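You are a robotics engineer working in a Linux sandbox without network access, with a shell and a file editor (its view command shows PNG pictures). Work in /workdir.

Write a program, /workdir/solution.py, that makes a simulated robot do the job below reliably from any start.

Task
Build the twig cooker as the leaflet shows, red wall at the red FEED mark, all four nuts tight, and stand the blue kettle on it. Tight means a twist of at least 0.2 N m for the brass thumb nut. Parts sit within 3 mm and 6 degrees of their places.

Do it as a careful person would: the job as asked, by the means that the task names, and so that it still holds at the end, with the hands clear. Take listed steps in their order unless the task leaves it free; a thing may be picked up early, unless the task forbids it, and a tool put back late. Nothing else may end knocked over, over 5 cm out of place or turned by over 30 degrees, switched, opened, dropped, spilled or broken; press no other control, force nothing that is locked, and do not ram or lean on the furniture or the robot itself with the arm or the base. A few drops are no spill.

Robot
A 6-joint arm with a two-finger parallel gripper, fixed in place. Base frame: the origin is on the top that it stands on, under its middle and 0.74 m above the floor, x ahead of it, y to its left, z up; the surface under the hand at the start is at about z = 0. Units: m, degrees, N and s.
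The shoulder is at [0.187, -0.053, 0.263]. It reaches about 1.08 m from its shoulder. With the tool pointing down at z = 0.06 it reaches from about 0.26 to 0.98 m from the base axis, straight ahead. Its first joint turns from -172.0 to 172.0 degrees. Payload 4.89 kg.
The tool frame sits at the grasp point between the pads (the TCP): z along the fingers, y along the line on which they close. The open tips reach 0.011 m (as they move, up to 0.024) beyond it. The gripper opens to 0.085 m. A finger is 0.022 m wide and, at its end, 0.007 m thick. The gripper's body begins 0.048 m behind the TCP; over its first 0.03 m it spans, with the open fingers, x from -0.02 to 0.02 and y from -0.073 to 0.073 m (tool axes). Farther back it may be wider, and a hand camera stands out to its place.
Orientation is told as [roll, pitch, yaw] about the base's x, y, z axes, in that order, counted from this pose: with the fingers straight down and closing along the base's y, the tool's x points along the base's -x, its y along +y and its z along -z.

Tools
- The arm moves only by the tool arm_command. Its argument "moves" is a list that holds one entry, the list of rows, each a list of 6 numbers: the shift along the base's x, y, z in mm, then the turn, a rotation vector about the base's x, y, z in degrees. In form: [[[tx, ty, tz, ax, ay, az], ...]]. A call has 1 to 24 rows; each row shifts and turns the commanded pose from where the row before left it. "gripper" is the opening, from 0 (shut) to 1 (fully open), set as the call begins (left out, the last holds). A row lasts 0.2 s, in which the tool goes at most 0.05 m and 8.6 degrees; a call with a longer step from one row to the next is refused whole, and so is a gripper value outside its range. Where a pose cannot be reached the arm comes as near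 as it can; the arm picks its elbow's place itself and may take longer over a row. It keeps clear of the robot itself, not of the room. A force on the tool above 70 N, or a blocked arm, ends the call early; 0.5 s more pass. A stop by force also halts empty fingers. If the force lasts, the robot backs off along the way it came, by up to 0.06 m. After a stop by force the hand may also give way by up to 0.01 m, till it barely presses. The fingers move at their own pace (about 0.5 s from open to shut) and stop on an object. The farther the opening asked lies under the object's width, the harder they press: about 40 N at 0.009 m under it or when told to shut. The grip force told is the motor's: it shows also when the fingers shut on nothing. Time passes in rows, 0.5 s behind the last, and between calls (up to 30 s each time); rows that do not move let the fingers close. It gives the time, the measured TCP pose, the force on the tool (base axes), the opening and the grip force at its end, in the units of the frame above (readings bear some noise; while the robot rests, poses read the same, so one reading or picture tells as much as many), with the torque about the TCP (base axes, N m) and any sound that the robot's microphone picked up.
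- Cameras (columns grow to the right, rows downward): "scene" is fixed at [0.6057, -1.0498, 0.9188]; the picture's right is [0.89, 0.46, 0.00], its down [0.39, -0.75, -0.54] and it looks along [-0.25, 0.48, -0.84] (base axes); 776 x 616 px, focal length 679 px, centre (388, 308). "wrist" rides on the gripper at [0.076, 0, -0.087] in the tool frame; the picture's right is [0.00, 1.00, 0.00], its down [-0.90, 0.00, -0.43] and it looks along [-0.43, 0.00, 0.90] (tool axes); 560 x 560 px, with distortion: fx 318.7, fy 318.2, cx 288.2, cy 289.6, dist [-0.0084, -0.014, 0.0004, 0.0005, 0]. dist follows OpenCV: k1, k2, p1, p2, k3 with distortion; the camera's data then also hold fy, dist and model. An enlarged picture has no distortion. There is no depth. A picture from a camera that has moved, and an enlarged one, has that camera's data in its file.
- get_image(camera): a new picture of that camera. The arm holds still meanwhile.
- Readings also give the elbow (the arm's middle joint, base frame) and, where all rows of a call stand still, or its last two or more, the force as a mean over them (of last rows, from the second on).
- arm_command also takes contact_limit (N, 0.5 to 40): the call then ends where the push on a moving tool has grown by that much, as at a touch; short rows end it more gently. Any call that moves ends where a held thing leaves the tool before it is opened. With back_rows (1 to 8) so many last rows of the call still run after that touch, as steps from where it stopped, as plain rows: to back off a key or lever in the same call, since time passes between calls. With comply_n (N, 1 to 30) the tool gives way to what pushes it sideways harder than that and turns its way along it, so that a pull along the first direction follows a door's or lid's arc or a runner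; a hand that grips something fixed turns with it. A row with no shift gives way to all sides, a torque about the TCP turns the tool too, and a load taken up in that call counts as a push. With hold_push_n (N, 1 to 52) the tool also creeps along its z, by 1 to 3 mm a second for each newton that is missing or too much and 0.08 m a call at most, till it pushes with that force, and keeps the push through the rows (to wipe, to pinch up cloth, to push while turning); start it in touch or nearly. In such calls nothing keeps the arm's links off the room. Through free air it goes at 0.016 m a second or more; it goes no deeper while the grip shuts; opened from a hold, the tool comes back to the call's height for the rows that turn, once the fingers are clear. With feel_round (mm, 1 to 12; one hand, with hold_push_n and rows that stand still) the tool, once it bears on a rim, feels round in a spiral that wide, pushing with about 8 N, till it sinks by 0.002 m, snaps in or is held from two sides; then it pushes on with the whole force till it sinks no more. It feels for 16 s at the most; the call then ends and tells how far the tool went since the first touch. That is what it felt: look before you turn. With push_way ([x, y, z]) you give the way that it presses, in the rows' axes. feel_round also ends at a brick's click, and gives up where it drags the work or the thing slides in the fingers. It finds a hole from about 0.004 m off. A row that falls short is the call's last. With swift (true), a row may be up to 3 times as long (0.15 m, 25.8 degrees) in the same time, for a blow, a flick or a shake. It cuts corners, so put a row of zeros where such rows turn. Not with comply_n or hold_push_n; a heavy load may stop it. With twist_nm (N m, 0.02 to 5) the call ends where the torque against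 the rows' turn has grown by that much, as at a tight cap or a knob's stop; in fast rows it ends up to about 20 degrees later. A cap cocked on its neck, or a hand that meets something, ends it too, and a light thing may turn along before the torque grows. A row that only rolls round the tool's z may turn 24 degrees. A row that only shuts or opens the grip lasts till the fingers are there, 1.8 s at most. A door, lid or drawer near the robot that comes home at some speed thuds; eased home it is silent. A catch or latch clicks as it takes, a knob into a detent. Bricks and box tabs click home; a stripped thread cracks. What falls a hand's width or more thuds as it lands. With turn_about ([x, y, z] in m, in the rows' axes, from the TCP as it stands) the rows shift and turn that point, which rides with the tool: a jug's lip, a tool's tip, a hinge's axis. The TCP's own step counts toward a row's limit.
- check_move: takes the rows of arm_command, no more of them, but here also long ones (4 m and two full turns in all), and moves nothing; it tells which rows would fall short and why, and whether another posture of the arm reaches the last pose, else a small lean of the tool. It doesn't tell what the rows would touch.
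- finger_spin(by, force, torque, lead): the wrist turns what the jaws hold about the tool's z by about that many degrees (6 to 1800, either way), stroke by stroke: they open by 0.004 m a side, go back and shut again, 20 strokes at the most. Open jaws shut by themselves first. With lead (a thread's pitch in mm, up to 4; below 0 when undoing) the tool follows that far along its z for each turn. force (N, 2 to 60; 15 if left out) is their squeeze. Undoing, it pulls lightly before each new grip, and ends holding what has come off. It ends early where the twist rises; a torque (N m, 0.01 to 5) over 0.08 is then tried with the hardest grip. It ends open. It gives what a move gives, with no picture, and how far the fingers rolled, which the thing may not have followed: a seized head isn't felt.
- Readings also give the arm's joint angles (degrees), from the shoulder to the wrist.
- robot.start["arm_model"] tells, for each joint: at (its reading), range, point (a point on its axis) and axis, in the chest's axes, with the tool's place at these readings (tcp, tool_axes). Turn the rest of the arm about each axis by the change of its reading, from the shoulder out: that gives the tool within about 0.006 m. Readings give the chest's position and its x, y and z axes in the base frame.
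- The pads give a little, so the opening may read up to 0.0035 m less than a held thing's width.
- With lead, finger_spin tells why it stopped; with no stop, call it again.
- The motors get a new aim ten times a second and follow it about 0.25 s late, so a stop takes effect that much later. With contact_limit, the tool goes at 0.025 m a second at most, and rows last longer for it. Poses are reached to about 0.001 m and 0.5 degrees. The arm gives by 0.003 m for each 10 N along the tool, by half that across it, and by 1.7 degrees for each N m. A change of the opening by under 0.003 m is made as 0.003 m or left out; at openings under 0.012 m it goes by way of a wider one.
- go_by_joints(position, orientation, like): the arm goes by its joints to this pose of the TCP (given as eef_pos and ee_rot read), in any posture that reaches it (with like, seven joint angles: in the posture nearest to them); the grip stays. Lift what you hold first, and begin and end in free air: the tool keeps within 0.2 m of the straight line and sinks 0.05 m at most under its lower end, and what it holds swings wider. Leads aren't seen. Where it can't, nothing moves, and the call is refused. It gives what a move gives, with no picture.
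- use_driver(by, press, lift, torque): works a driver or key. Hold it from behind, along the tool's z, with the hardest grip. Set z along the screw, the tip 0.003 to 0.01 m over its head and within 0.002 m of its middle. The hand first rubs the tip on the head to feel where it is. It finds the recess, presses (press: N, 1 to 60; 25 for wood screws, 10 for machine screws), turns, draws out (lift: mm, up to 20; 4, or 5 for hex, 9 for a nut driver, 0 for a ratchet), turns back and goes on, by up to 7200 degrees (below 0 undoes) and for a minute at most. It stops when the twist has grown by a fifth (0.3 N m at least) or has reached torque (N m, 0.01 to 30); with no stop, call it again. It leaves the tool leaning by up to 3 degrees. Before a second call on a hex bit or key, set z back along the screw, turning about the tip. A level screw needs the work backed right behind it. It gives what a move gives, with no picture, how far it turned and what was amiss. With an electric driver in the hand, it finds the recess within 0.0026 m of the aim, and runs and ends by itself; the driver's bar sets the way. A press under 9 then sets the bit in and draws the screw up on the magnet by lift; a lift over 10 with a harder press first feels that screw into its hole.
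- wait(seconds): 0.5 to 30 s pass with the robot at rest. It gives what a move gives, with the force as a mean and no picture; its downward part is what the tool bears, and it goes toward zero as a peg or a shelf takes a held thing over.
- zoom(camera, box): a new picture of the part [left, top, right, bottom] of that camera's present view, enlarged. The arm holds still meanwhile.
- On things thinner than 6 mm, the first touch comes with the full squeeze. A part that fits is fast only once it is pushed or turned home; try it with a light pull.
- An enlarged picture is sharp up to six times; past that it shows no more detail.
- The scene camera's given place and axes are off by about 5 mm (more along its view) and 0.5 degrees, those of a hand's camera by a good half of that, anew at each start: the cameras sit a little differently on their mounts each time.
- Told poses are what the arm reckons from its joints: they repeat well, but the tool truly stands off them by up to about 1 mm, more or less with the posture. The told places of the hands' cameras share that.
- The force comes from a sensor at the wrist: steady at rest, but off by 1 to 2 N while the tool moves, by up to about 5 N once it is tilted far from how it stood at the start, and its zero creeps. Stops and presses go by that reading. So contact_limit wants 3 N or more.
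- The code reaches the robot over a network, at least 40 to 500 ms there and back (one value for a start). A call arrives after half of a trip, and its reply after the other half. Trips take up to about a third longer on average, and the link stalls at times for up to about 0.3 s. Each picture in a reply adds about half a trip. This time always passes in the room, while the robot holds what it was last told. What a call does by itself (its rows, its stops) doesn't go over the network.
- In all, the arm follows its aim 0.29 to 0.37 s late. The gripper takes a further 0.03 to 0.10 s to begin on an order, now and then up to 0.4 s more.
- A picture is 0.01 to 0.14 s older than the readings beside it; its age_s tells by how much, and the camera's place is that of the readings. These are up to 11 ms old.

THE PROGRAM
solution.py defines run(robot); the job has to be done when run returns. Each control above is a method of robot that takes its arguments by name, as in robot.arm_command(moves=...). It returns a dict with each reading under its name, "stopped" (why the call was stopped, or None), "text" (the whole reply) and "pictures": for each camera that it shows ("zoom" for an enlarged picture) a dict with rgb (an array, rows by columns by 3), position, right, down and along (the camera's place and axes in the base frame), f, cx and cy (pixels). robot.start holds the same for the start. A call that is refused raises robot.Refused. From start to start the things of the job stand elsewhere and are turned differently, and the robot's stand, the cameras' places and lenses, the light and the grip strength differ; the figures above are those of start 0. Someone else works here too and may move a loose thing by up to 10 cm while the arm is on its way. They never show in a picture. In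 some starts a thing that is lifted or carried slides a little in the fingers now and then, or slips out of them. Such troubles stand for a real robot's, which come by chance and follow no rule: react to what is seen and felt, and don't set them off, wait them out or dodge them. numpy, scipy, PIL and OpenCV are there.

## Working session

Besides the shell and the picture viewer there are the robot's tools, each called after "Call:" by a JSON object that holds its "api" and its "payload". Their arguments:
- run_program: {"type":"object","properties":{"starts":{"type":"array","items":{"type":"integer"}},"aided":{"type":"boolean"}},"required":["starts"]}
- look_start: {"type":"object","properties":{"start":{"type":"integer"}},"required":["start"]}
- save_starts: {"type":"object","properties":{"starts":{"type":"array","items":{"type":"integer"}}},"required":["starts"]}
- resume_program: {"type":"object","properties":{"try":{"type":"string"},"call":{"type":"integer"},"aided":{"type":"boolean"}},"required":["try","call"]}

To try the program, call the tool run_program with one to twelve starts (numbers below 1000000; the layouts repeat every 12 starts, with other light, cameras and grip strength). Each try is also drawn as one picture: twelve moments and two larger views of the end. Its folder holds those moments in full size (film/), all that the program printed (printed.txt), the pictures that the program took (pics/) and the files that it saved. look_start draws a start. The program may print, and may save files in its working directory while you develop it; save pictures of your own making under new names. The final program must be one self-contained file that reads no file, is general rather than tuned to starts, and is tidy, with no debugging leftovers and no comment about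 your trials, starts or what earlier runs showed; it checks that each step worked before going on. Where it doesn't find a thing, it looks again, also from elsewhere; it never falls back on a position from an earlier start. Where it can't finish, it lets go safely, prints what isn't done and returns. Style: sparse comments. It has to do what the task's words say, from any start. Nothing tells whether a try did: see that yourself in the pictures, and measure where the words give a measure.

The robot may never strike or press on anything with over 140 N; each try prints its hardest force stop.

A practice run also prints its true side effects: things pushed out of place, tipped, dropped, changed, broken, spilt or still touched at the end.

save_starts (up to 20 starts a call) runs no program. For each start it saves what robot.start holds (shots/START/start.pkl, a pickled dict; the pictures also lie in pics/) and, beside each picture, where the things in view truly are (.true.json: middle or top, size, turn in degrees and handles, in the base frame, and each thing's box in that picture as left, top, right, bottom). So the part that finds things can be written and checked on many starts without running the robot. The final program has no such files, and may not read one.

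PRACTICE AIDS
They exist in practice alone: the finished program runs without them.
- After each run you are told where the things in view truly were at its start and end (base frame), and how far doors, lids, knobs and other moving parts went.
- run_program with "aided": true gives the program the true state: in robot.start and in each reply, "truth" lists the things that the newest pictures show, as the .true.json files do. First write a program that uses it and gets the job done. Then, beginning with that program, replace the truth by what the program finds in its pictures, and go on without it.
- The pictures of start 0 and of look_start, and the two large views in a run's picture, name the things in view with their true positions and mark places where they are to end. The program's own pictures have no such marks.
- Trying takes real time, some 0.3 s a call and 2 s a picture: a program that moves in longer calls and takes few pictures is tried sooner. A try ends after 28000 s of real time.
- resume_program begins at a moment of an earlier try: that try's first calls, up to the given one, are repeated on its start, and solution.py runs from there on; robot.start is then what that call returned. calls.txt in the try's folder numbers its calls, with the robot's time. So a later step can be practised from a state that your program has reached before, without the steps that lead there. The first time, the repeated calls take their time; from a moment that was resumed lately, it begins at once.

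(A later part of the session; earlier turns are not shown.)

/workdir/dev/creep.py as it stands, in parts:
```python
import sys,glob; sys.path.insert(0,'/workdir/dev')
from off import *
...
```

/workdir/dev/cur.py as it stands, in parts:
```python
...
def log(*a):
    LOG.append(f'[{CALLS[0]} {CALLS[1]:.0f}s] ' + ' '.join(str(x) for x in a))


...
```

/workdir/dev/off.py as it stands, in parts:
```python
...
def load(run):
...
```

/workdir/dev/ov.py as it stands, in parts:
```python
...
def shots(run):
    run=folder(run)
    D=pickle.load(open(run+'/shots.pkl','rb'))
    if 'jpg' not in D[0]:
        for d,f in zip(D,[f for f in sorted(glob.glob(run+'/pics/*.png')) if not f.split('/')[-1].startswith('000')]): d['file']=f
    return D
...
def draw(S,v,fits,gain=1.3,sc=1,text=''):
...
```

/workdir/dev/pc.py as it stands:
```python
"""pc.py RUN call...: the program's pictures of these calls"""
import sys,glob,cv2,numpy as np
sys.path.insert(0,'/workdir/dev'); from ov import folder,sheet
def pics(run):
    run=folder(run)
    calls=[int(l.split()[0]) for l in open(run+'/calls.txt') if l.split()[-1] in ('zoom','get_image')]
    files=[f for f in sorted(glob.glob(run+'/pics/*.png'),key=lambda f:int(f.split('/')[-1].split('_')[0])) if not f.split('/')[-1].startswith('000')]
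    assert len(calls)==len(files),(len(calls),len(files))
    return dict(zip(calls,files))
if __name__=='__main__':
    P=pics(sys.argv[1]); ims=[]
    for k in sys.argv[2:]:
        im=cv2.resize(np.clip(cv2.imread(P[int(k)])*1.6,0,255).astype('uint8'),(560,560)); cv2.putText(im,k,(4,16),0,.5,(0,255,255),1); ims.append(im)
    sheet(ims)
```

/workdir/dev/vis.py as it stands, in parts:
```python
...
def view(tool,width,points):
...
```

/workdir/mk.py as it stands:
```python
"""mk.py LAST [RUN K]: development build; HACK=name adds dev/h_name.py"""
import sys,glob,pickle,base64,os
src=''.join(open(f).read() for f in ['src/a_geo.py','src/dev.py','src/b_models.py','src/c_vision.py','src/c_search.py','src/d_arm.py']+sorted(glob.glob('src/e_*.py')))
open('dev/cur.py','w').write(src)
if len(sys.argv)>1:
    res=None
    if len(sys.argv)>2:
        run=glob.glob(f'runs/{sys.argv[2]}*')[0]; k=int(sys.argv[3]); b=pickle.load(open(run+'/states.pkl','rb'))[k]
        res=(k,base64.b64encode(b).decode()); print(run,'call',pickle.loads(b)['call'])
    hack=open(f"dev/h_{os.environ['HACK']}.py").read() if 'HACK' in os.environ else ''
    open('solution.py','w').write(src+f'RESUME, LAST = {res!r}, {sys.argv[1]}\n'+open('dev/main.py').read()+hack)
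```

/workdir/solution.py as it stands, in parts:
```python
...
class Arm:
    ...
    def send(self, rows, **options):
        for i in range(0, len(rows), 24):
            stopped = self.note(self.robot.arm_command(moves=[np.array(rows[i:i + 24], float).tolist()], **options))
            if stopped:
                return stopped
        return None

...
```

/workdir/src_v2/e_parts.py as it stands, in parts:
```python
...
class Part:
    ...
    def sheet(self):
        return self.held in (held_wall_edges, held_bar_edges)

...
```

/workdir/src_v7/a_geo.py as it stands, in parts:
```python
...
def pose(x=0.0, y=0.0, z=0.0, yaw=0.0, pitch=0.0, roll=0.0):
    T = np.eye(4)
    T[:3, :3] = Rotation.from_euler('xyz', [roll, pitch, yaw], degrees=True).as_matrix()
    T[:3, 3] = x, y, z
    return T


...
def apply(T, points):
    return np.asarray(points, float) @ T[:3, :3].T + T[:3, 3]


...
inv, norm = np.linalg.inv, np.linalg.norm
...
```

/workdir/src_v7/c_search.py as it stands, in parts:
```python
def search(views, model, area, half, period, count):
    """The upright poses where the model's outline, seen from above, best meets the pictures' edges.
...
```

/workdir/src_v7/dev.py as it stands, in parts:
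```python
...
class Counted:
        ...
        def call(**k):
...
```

```bash
cd /workdir && cmp solution.py dev/final_3.py && echo same; ls runs/035_start508; grep -n "" runs/035_start508/calls.txt | sed -n '470,744p' | awk '{printf "%s %s %s | ", $1, $2, $NF} END {print ""}' | sed 's/[0-9]*://g; s/arm_command/a/g' | cut -c1-5000
```

```text
same
calls.txt
film
film.png
pics
printed.txt
solution.py
470 890.5 a | 471 894.6 a | 472 894.7 zoom | 473 899.1 a | 474 903.4 a | 475 903.5 zoom | 476 907.9 a | 477 912.2 a | 478 912.3 zoom | 479 916.8 a | 480 920.9 a | 481 921.0 zoom | 482 925.4 a | 483 929.5 a | 484 929.6 zoom | 485 932.9 a | 486 934.8 a | 487 936.3 a | 488 937.6 a | 489 938.7 a | 490 944.6 a | 491 944.7 zoom | 492 950.3 a | 493 951.6 a | 494 951.7 zoom | 495 954.4 a | 496 954.5 zoom | 497 956.0 a | 498 958.2 a | 499 958.3 zoom | 500 960.5 a | 501 961.9 a | 502 963.0 a | 503 964.1 a | 504 966.9 a | 505 967.9 a | 506 968.0 zoom | 507 969.0 a | 508 973.1 a | 509 974.0 a | 510 974.1 zoom | 511 975.2 a | 512 978.9 a | 513 979.8 a | 514 979.9 zoom | 515 993.5 a | 516 999.0 a | 517 1000.7 a | 518 1000.8 get_image | 519 1002.9 a | 520 1006.6 a | 521 1008.4 a | 522 1011.9 a | 523 1012.9 a | 524 1013.0 zoom | 525 1014.0 a | 526 1017.7 a | 527 1018.6 a | 528 1018.7 zoom | 529 1023.0 a | 530 1023.9 a | 531 1024.0 zoom | 532 1039.5 a | 533 1042.4 a | 534 1047.9 a | 535 1049.4 a | 536 1049.5 get_image | 537 1051.8 a | 538 1055.5 a | 539 1057.3 a | 540 1060.6 a | 541 1061.5 a | 542 1061.6 zoom | 543 1065.4 a | 544 1066.4 a | 545 1066.5 zoom | 546 1070.7 a | 547 1071.6 a | 548 1071.7 zoom | 549 1087.0 a | 550 1089.9 a | 551 1095.4 a | 552 1096.9 a | 553 1097.0 get_image | 554 1099.5 a | 555 1103.2 a | 556 1104.9 a | 557 1108.2 a | 558 1109.2 a | 559 1109.3 zoom | 560 1110.3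 a | 561 1114.1 a | 562 1115.0 a | 563 1115.1 zoom | 564 1116.1 a | 565 1120.2 a | 566 1121.1 a | 567 1121.2 zoom | 568 1134.0 a | 569 1139.5 a | 570 1141.0 a | 571 1141.1 get_image | 572 1143.5 a | 573 1143.6 get_image | 574 1145.2 a | 575 1147.5 a | 576 1149.5 a | 577 1155.0 a | 578 1156.3 a | 579 1158.2 a | 580 1163.7 a | 581 1165.2 a | 582 1166.5 a | 583 1168.6 a | 584 1169.7 a | 585 1170.9 a | 586 1174.8 a | 587 1174.9 zoom | 588 1178.5 a | 589 1178.6 zoom | 590 1182.4 a | 591 1182.5 zoom | 592 1198.7 a | 593 1204.2 a | 594 1205.8 a | 595 1205.9 get_image | 596 1208.3 a | 597 1208.4 get_image | 598 1209.8 a | 599 1212.1 a | 600 1214.0 a | 601 1217.8 a | 602 1219.7 a | 603 1222.8 a | 604 1226.5 a | 605 1228.5 a | 606 1234.0 a | 607 1235.3 a | 608 1236.6 a | 609 1238.7 a | 610 1240.5 a | 611 1245.2 a | 612 1245.3 zoom | 613 1249.1 a | 614 1249.2 zoom | 615 1253.0 a | 616 1253.1 zoom | 617 1269.7 a | 618 1275.2 a | 619 1276.7 a | 620 1276.8 get_image | 621 1279.5 a | 622 1279.6 get_image | 623 1281.0 a | 624 1283.3 a | 625 1285.2 a | 626 1288.9 a | 627 1291.0 a | 628 1294.4 a | 629 1298.1 a | 630 1300.0 a | 631 1305.5 a | 632 1306.9 a | 633 1308.2 a | 634 1310.3 a | 635 1312.1 a | 636 1317.0 a | 637 1317.1 zoom | 638 1320.9 a | 639 1321.0 zoom | 640 1324.8 a | 641 1324.9 zoom | 642 1341.4 a | 643 1347.1 a | 644 1348.6 a | 645 1348.7 get_image | 646 1351.2 a | 647 1351.2 get_image | 648 1352.7 a | 649 1355.0 a | 650 1356.9 a | 651 1360.8 a | 652 1362.1 a | 653 1363.2 a | 654 1364.5 a | 655 1368.9 a | 656 1369.0 zoom | 657 1372.8 a | 658 1372.9 zoom | 659 1376.8 a | 660 1376.9 zoom | 661 1392.2 a | 662 1397.7 a | 663 1399.4 a | 664 1399.5 get_image | 665 1401.9 a | 666 1402.0 get_image | 667 1403.4 a | 668 1405.7 a | 669 1407.6 a | 670 1411.8 a | 671 1413.7 a | 672 1419.2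 a | 673 1420.6 a | 674 1421.9 a | 675 1424.0 a | 676 1425.1 a | 677 1426.2 a | 678 1430.1 a | 679 1430.2 zoom | 680 1434.1 a | 681 1434.2 zoom | 682 1438.0 a | 683 1438.1 zoom | 684 1454.0 a | 685 1459.5 a | 686 1461.1 a | 687 1461.2 get_image | 688 1463.6 a | 689 1463.7 get_image | 690 1465.2 a | 691 1467.5 a | 692 1469.4 a | 693 1473.1 a | 694 1475.2 a | 695 1478.8 a | 696 1482.5 a | 697 1484.4 a | 698 1489.9 a | 699 1491.3 a | 700 1492.7 a | 701 1494.8 a | 702 1496.5 a | 703 1501.5 a | 704 1501.6 zoom | 705 1505.2 a | 706 1505.3 zoom | 707 1509.1 a | 708 1509.2 zoom | 709 1524.8 a | 710 1530.4 a | 711 1531.9 a | 712 1532.0 get_image | 713 1534.6 a | 714 1534.7 get_image | 715 1536.1 a | 716 1538.4 a | 717 1540.3 a | 718 1543.0 a | 719 1544.3 a | 720 1545.4 a | 721 1546.6 a | 722 1550.1 a | 723 1550.2 zoom | 724 1554.0 a | 725 1554.1 zoom | 726 1557.9 a | 727 1558.0 zoom | 728 1573.2 a | 729 1578.7 a | 730 1580.4 a | 731 1580.5 get_image | 732 1583.2 a | 733 1583.3 get_image | 734 1584.7 a | 735 1587.0 a | 736 1588.9 a | 737 1593.1 a | 738 1595.1 a | 739 1600.6 a | 740 1602.1 a | 741 1603.4 a | 742 1605.5 a | 743 1606.6 a | 744 1608.5 a | 
```

View /workdir/runs/035_start508/film.png

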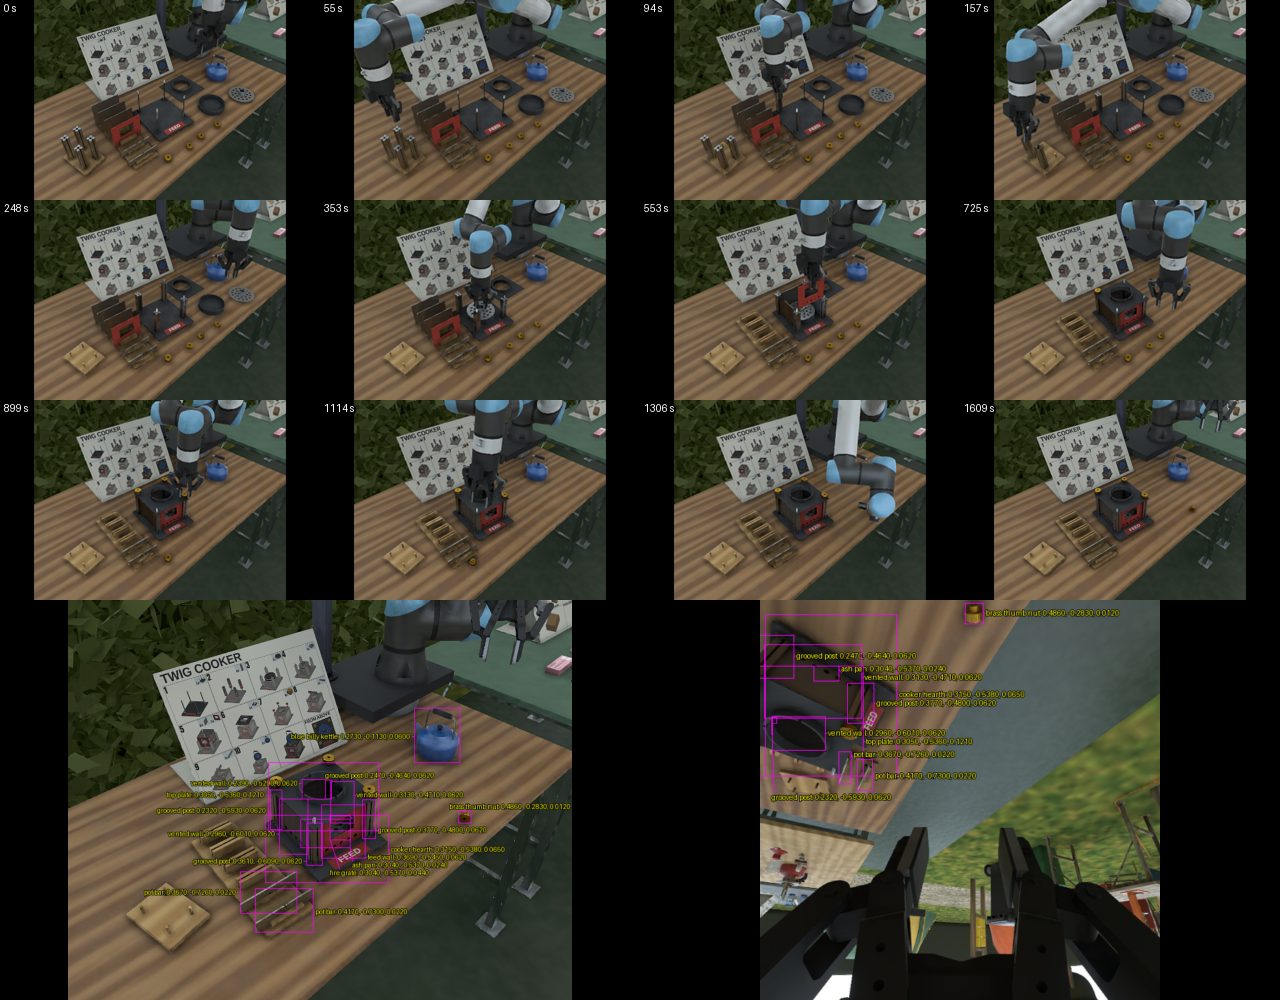

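```bash
cd /workdir && cat > dev/pcs.py <<'E'
"""pcs.py RUN call...: small versions"""
import sys,cv2,numpy as np
sys.path.insert(0,'/workdir/dev'); from pc import pics; from ov import sheet
P=pics(sys.argv[1]); ims=[]
for k in sys.argv[2:]:
    im=cv2.resize(np.clip(cv2.imread(P[int(k)])*1.6,0,255).astype('uint8'),(320,320),interpolation=cv2.INTER_AREA); cv2.putText(im,k,(4,16),0,.5,(0,255,255),1); ims.append(im)
sheet(ims,cols=5)
E
python dev/pcs.py 035_start508 506 510 518 536 553 571 573 587 595 597 612 620 637 645 656 664 679 704 723 733
```

```text
(no output)
```

View /workdir/v/a.png

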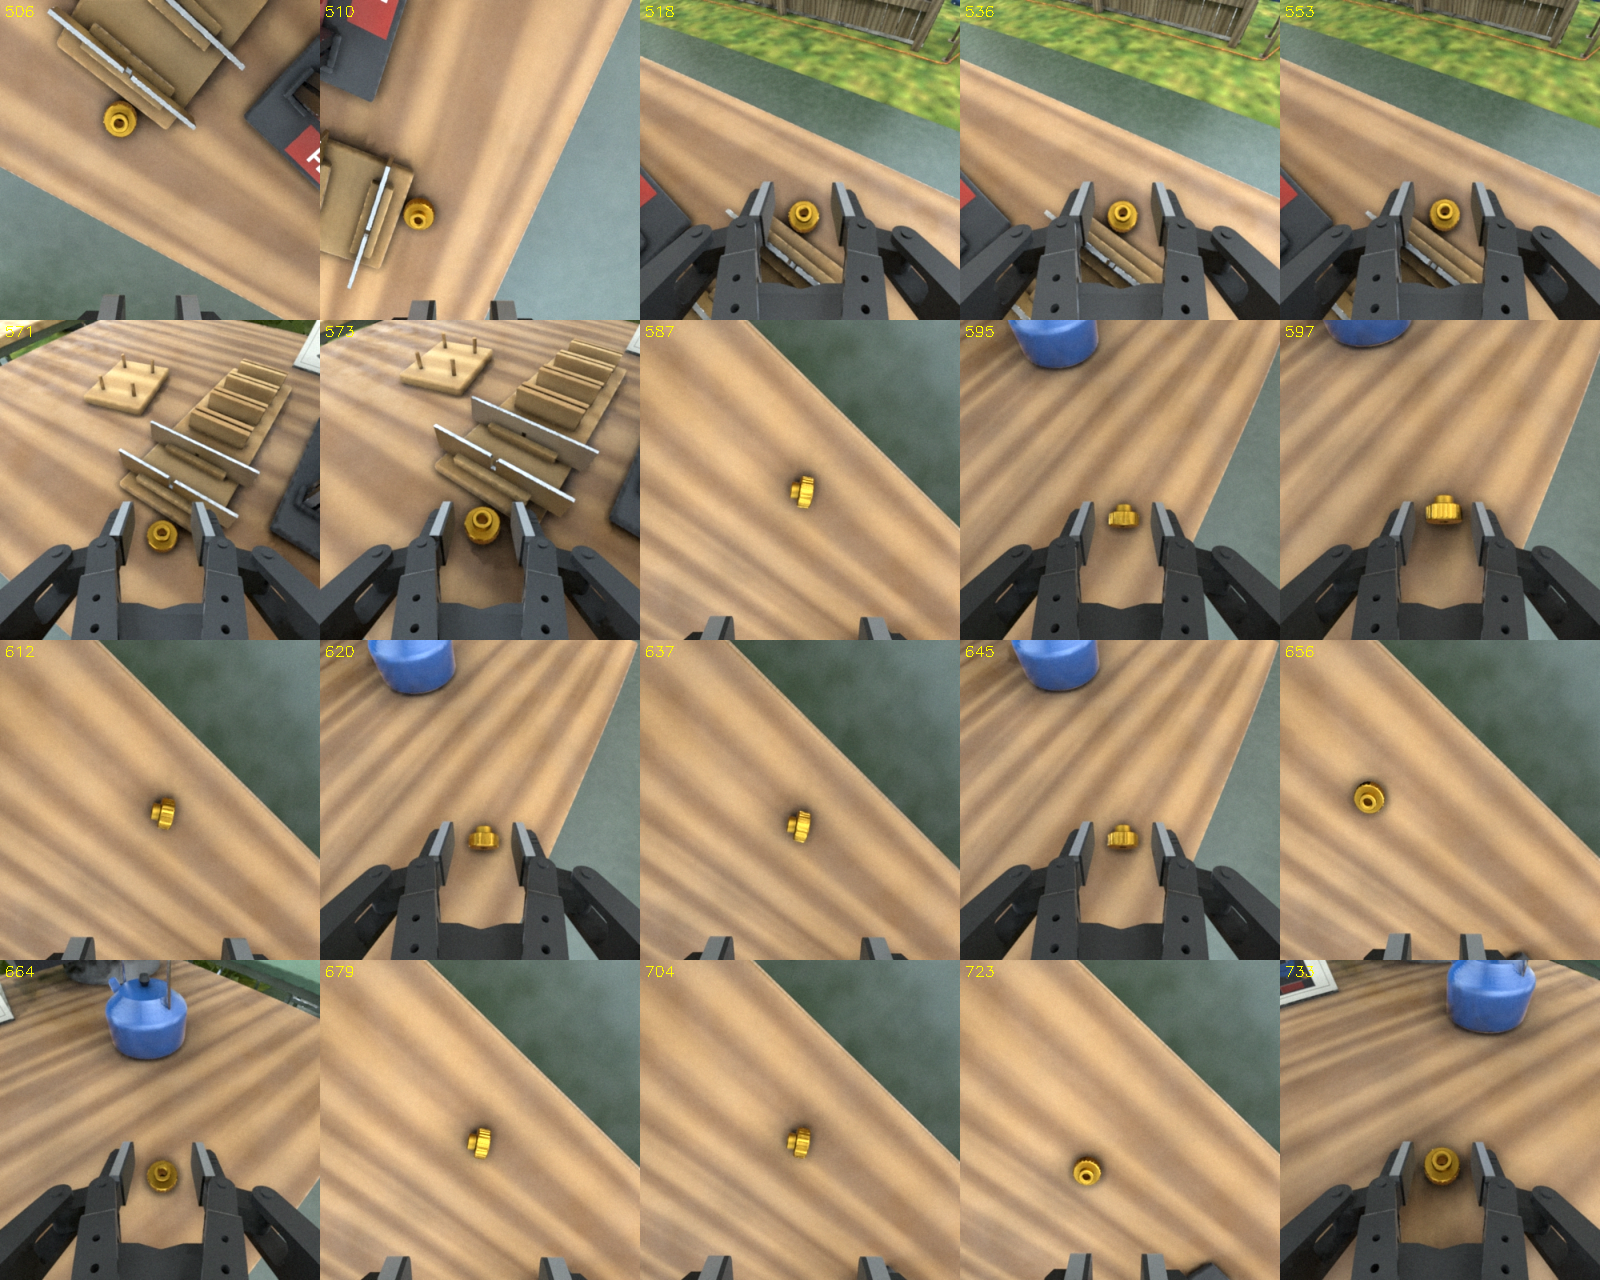

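```bash
cd /workdir && grep -rh "slotted" shots/*/pics/*.true.json shots/*/*.json 2>/dev/null | head -2 | cut -c1-300; python - <<'E'
import json,glob
for f in glob.glob('/workdir/shots/**/*.true.json',recursive=True):
    D=json.load(open(f)); T=D if isinstance(D,list) else D.get('things',[])
    s=[t for t in T if 'block' in t['name'] or 'peg' in t['name']]
    if s: print(f,s); break
E
awk '$NF=="zoom"||$NF=="get_image"{printf "%s:%s ",$1,substr($NF,1,1)}' runs/035_start504/calls.txt | cut -c1-3000 | tr ' ' '\n' | awk -F: '$1>545 && $1<720' | tr '\n' ' '; ls runs/035_start504/film
```

```text
546:z 549:z 550:g 554:z 560:z 562:z 565:z 567:z 570:z 576:z 581:g 583:g 585:g 587:g 590:z 594:z 598:z 602:z 605:g 607:g 609:g 612:g 616:z 620:z 624:z 628:z 631:g 633:g 635:g 637:g 640:z 644:z 648:z 652:z 657:g 659:g 661:g 663:g 666:z 670:z 674:z 678:z 681:g 683:g 685:g 688:g 690:z 693:z 698:g 700:g 702:g 704:g 707:z 711:z 715:z 719:z 00_0s.png
01_58s.png
02_122s.png
03_200s.png
04_312s.png
05_488s.png
06_750s.png
07_928s.png
08_1147s.png
09_1413s.png
10_1839s.png
11_2241s.png
```

```bash
cd /workdir && python dev/pc.py 035_start504 570 576 587 590 594 612
```

```text
(no output)
```

View /workdir/v/a.png

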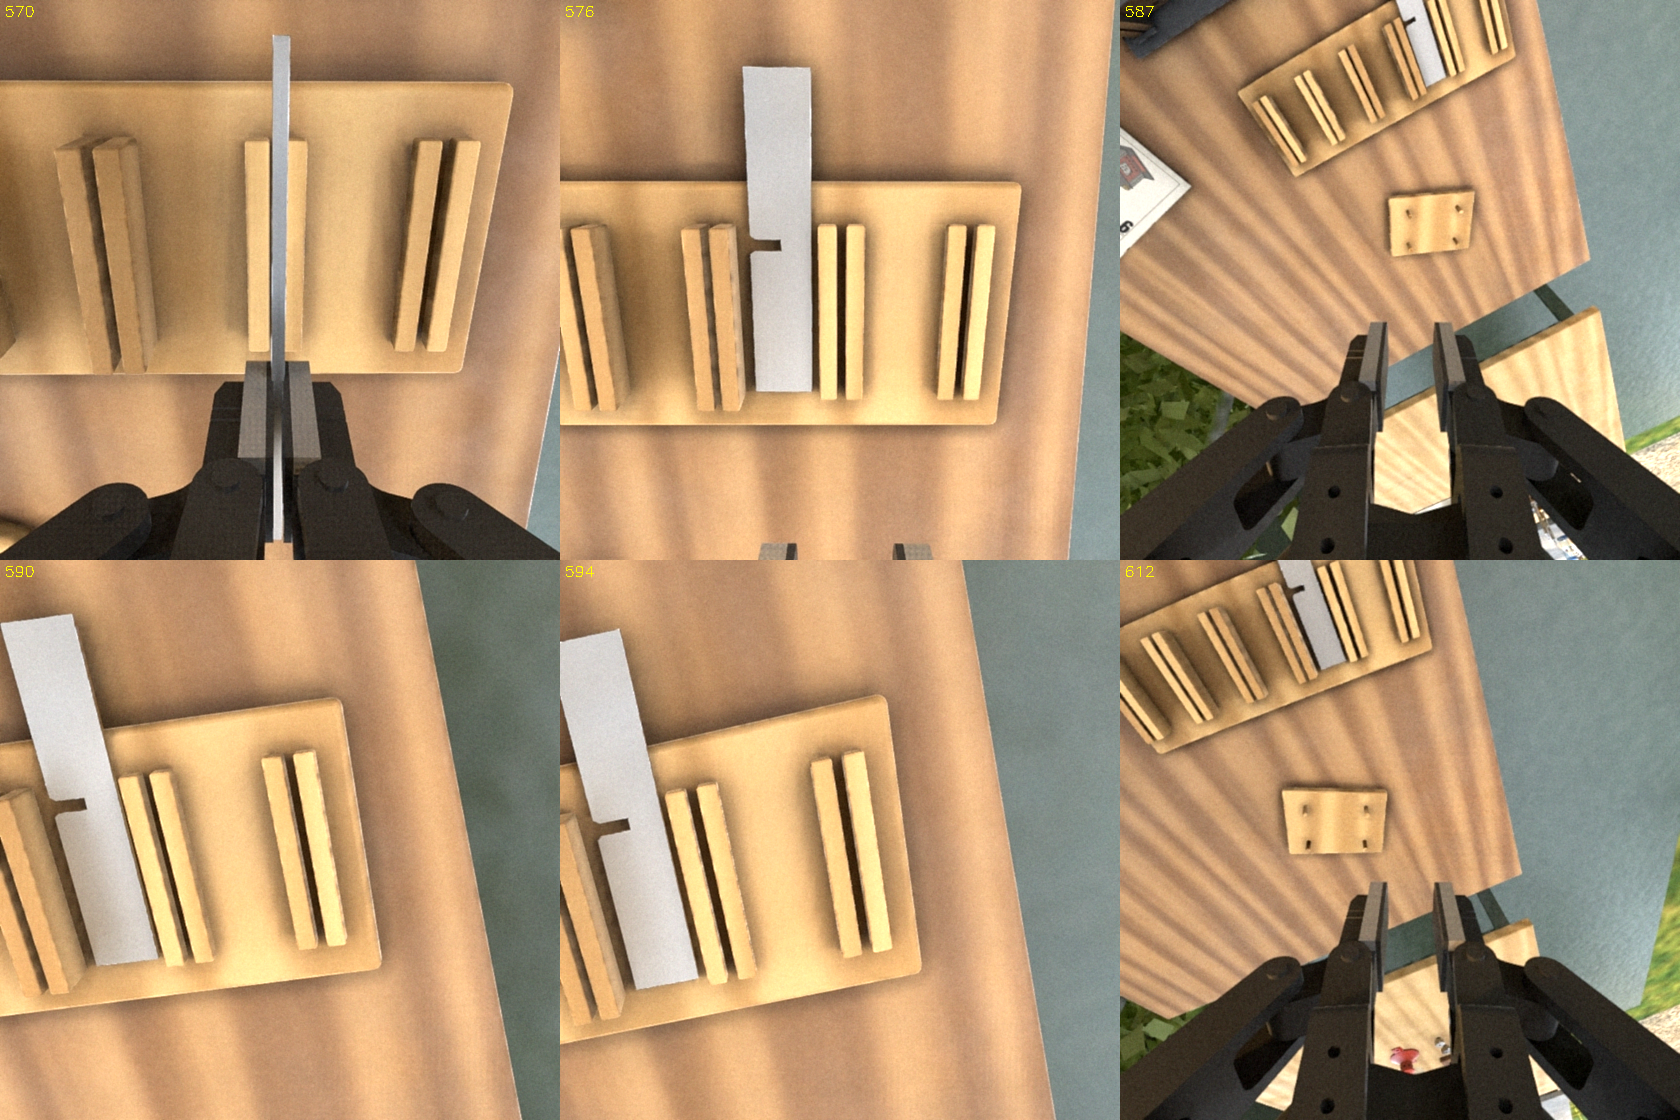

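```bash
cd /workdir && python - <<'E'
import glob,re,os
n=0;ev=[]
for d in sorted(glob.glob('runs/0[1-3]*')):
    r=int(d[5:8])
    if r in (16,17,18,19,21,22,23,26,27,28,33,34): continue
    calls=len(open(d+'/calls.txt').readlines()) if os.path.exists(d+'/calls.txt') else 0
    n+=min(calls/600,1)
    if os.path.exists(d+'/log.txt'):
        last=None
        for l in open(d+'/log.txt'):
            m=re.search(r'\] plan ([a-z ]+?) [\d]',l)
            if m: last=m[1]
            if 'TROUBLE' in l and 'left the' in l: ev.append((d[5:],last,re.sub(r'.*TROUBLE (the arm did not get to)?','',l)[:45].strip()))
    elif os.path.exists(d+'/printed.txt'):
        L=open(d+'/printed.txt').read().split('\n')
        for i,l in enumerate(L):
            if 'left the' in l: ev.append((d[5:],'?',l.replace('the arm did not get to','')[:42],'->',L[i+1][:40]))
print(n)
for e in ev: print(*e)
E
```

```text
91.51333333333332
012_start28 post stopped in row 8: the held thing left the too
012_start30 grate [ 0.417 -0.127  0.196]: stopped in row 6: th
012_start33 post [ 0.204 -0.86   0.253]: stopped in row 1: th
020_start101 nut [ 0.615 -0.013  0.189]: stopped in row 6: th
020_start101 nut [0.7   0.067 0.189]: stopped in row 6: the h
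020_start102 post stopped in row 8: the held thing left the too
020_start102 grate [ 0.312 -0.522  0.198]: stopped in row 5: th
020_start102 nut [ 0.383 -0.578  0.189]: stopped in row 5: th
020_start103 nut [ 0.497 -0.613  0.19 ]: stopped in row 6: th
020_start103 bar with its notch up [ 0.479 -0.706  0.21 ]: stopped in row 6: th
020_start104 ash pan [ 0.477 -0.292  0.191]: stopped in row 5: th
020_start107 vented wall stopped in row 8: the held thing left the too
020_start108 nut stopped in row 8: the held thing left the too
024_start205 post stopped in row 8: the held thing left the too
024_start208 grate [ 0.457 -0.167  0.197]: stopped in row 6: th
024_start210 top plate [ 0.199 -0.285  0.19 ]: stopped in row 6: th
024_start210 nut stopped in row 6: the held thing left the too
024_start211 nut [ 0.42  -0.398  0.192]: stopped in row 4: th
025_start300 ? stopped in row 6: the held thing left the  -> The cooker is built and the kettle stand
025_start305 ?  [0.76  0.498 0.295]: stopped in row 6: th -> the kettle is not where it was; trying a
025_start306 ?  [ 0.313 -0.521  0.197]: stopped in row 9: -> the grate is not where it was; trying ag
025_start306 ? stopped in row 8: the held thing left the  -> the arm did not get to [ 0.473 -0.432  0
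025_start306 ?  [ 0.473 -0.432  0.19 ]: stopped in row 6: -> the arm did not get to [ 0.418 -0.112  0
025_start306 ?  [ 0.418 -0.112  0.186]: stopped in row 24 -> the nut had fallen over; trying again
025_start306 ? stopped in row 6: the held thing left the  -> The cooker is built and the kettle stand
025_start309 ?  [ 0.444 -0.746  0.209]: stopped in row 5: -> the bar with its notch up is not where i
025_start311 ?  [ 0.239 -0.1    0.295]: stopped in row 5: -> the kettle is not where it was; trying a
029_start316 top plate stopped in row 8: the held thing left the too
030_start413 ? stopped in row 8: the held thing left the  -> The cooker is built and the kettle stand
030_start414 ?  [ 0.415 -0.128  0.197]: stopped in row 5: -> the arm did not get to [ 0.313 -0.521  0
030_start414 ?  [ 0.313 -0.521  0.197]: stopped in row 11 -> the grate is not where it was; trying ag
030_start416 ?  [ 0.46  -0.423  0.19 ]: stopped in row 5: -> the arm did not get to [ 0.461 -0.422  0
030_start416 ?  [ 0.461 -0.422  0.191]: stopped in row 6: -> The cooker is built and the kettle stand
030_start418 ? stopped in row 8: the held thing left the  -> the arm did not get to [ 0.341 -0.607  0
030_start418 ?  [ 0.341 -0.607  0.254]: stopped in row 6: -> The cooker is built and the kettle stand
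030_start419 ?  [ 0.502 -0.541  0.19 ]: stopped in row 6: -> The cooker is built and the kettle stand
032_start419 nut [ 0.506 -0.42   0.189]: stopped in row 6: th
035_start504 ?  [ 0.287 -0.517  0.226]: stopped in row 5: -> the bar with its notch down is not where
035_start508 ?  [ 0.482 -0.669  0.189]: stopped in row 6: -> the arm did not get to [ 0.446 -0.722  0
035_start508 ?  [ 0.472 -0.275  0.189]: stopped in row 15 -> the nut had fallen over; trying again
035_start508 ?  [ 0.472 -0.275  0.188]: stopped in row 11 -> the nut had fallen over
035_start509 ?  [0.637 0.032 0.191]: stopped in row 6: th -> the nut is not where it was; trying agai
035_start509 ?  [0.53  0.061 0.192]: stopped in row 5: th -> the nut had fallen over; trying again
035_start510 ? stopped in row 7: the held thing left the  -> The cooker is built and the kettle stand
```

```bash
cd /workdir && python mk.py && cat > dev/r1.py <<'E'
import sys,numpy as np
sys.path.insert(0,'dev'); from off import *
P,H,V=load('035_start504')
v=V(576)
def bp(v,u,w,z):
    d=v.camera[:3,:3]@np.r_[(np.array([u,w])-v.centre)/v.f,1]; return v.camera[:3,3]+d*(z-v.camera[2,3])/d[2]
R=S.pose(0.393,-0.727,0,85.3)
def show(n,u,w,z,v=v): print(n,(S.apply(S.inv(R),bp(v,u,w,z))*1000).round(1))
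print(v.rgb.shape)
for n,u,w,z in [('bar tl',743,67,.013),('bar tr',811,68,.013),('bar bl',756,391,.013),('bar br',811,391,.013),('notch in',781,245,.013),('notch a',765,239.5,.013),('notch b',765,250.5,.013),('base tr',1021,184,.01),('base br',996,424,.01),
 ('rib a tl',818,225,.018),('rib b tr',865,225,.018),('rib a bl',820,399,.018),('rib b br',863,399,.018),('rib c tl',946,226,.018),('rib d br',981,399,.018),('wrib tl',682,229,.031),('wrib tr',736,229,.031),('wrib bl',698,410,.031),('wrib br',742,410,.031)]: show(n,u-560,w,z)
v=V(587); show('base far1',1238-1120,91,.01,v); show('base far2',1295-1120,176,.01,v)
E
python dev/r1.py; cat runs/025_start309/printed.txt
```

```text
hearth (265.88 -515.53 0.93 | 0.02 -0.02 85.16) 0.9375
(560, 560, 3)
bar tl [ 87.9 -13.9  13. ]
bar tr [ 87.7 -38.1  13. ]
bar bl [-32.2 -12.2  13. ]
bar br [-32.2 -36.   13. ]
notch in [ 27.9 -25.2  13. ]
notch a [ 29.9 -19.   13. ]
notch b [ 25.8 -18.8  13. ]
base tr [  49.9 -118.2   10. ]
base br [ -48.7 -118.7   10. ]
rib a tl [ 35.7 -40.   18. ]
rib b tr [ 35.7 -58.   18. ]
rib a bl [-34.2 -40.   18. ]
rib b br [-34.2 -58.4  18. ]
rib c tl [ 35.3 -89.1  18. ]
rib d br [ -34.2 -109.    18. ]
wrib tl [35.3  9.2 31. ]
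wrib tr [ 35.3 -10.4  31. ]
wrib bl [-34.5   9.7  31. ]
wrib br [-34.5  -8.3  31. ]
base far1 [ 47.2 168.3  10. ]
base far2 [-49.1 169.9  10. ]
the arm did not get to [ 0.444 -0.746  0.209]: stopped in row 5: the held thing left the tool; the commanded pose is now the measured one; trying again
the bar with its notch up is not where it was; trying again
this is the other bar; trying again
this is the other bar; trying again
this is the other bar; trying again
this is the other bar; trying again
this is the other bar; trying again
the bar with its notch up is not where it was; trying again
the bar with its notch up is not to be found; trying again
the bar with its notch up is not to be found; trying again
the bar with its notch up is not to be found; trying again
the bar with its notch up is not where it was
giving up. Not done: bar with its notch up, bar with its notch down, kettle
```

```bash
cd /workdir && awk '$NF=="zoom"||$NF=="get_image"{printf "%s:%s ",$1,substr($NF,1,1)}' runs/025_start309/calls.txt | tr ' ' '\n' | awk -F: '$1>500 && $1<620' | tr '\n' ' '; grep -n "TROUBLE\|truth" runs/020_start103/log.txt | cut -c1-260 | tail -6
```

```text
501:z 504:z 507:z 514:z 516:z 518:z 521:z 526:z 530:g 532:g 534:g 536:g 538:z 542:g 544:g 546:g 548:g 551:z 555:z 558:z 562:z 565:z 569:g 571:g 573:g 575:g 578:g 580:g 582:g 585:g 588:g 590:g 592:g 594:g 598:g 600:g 602:g 604:g 607:g 609:g 611:g 614:g 617:g 619:g 726:[499 929s] TROUBLE the nut is not where it was
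728:[501 930s] truth [('pot bar', [0.429, -0.713, 0.022], 98.0, 180), ('brass thumb nut', [0.524, -0.683, 0.009], 148.0, 0)]
840:[578 1080s] TROUBLE the arm did not get to [ 0.479 -0.706  0.21 ]: stopped in row 6: the held thing left the tool; the commanded pose is now the measured one
844:[581 1083s] truth [('pot bar', [0.429, -0.713, 0.022], 98.0, 180)]
848:[583 1084s] TROUBLE the bar with its notch up is not where it was
850:[585 1085s] truth [('pot bar', [0.429, -0.713, 0.022], 98.0, 180)]
```

```bash
cd /workdir && python dev/pc.py 025_start309 526 534 536 && cp v/a.png v/b.png && tail -5 runs/020_start103/log.txt | cut -c1-900; python - <<'E'
import sys; sys.path.insert(0,'dev'); from ov import *
S=lib(); D=shots('020_start103'); ims=[]
ks=[i for i,d in enumerate(D) if 578<d['call']<600]
print([(i,D[i]['call']) for i in ks])
ims=[draw(S,view(S,D[i]),[],text=str(i)) for i in (ks[0],ks[-3],ks[-2])]
sheet(ims); a=cv2.imread('v/a.png'); b=cv2.imread('v/b.png'); cv2.imwrite('v/a.png',np.vstack([b,a]))
E
```

```text
[671 1226s] send 2 {} [ 0.3115 -0.5349  0.3271] F [-0.2  0.9  0.3] M [-0.12, 0.02, 0.01] w 0.0296 stop None
[672 1226s] fit kettle_edges (312.05 -535.06 145.99 | -0.04 -0.11 97.21) 0.89 shot 220 placed (-0.01 0.22 -0.79 | -0.12 -0.12 0.18) TRUE [-0.7  0.8 -0. ] tilt 0
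[672 1226s] CHECKPOINT 18
[673 1228s] send 2 {} [ 0.3114 -0.5351  0.3797] F [ 0.7  0.3 -0.1] M [-0.06, 0.12, -0.02] w 0.0296 stop None
[674 1228s] END (312.07 -535.07 0.28 | 0.08 0.01 97.04) [('cooker hearth', [0.323, -0.533, 0.065], 97.0, 0), ('grooved post', [0.384, -0.592, 0.062], 99.0, 0), ('grooved post', [0.24, -0.478, 0.062], 97.0, 0), ('grooved post', [0.369, -0.462, 0.062], 97.0, 0), ('grooved post', [0.255, -0.607, 0.062], 97.0, 0), ('feed wall', [0.376, -0.527, 0.062], 96.0, 0), ('vented wall', [0.305, -0.47, 0.062], -173.0, 0), ('vented wall', [0.319, -0.599, 0.062], -173.0, 0), ('vented wall', [0.248, -0.542, 0.062], 97.0, 0), ('ash pan', [0.312, -0.535, 0.024], 50.0, 0), ('fire grate', [0.312, -0.535, 0.044], 97.0, 0), ('top plate', [0.312, -0.534, 0.121], 97.0, 0), ('pot bar', [0.312, -0.534, 0.135], 96.0, 0), ('pot bar', [0.312, -0.534, 0.135], -173.0, 180), ('blue billy kettle', [0.31, -0.524, 0.206], 97.0, 0), ('brass thumb nut', [0.384, -0.591, 0.124], 81.0, 0)]
[(190, 581), (191, 583), (192, 585), (193, 588), (194, 590), (195, 592), (196, 594), (197, 596), (198, 599)]
```

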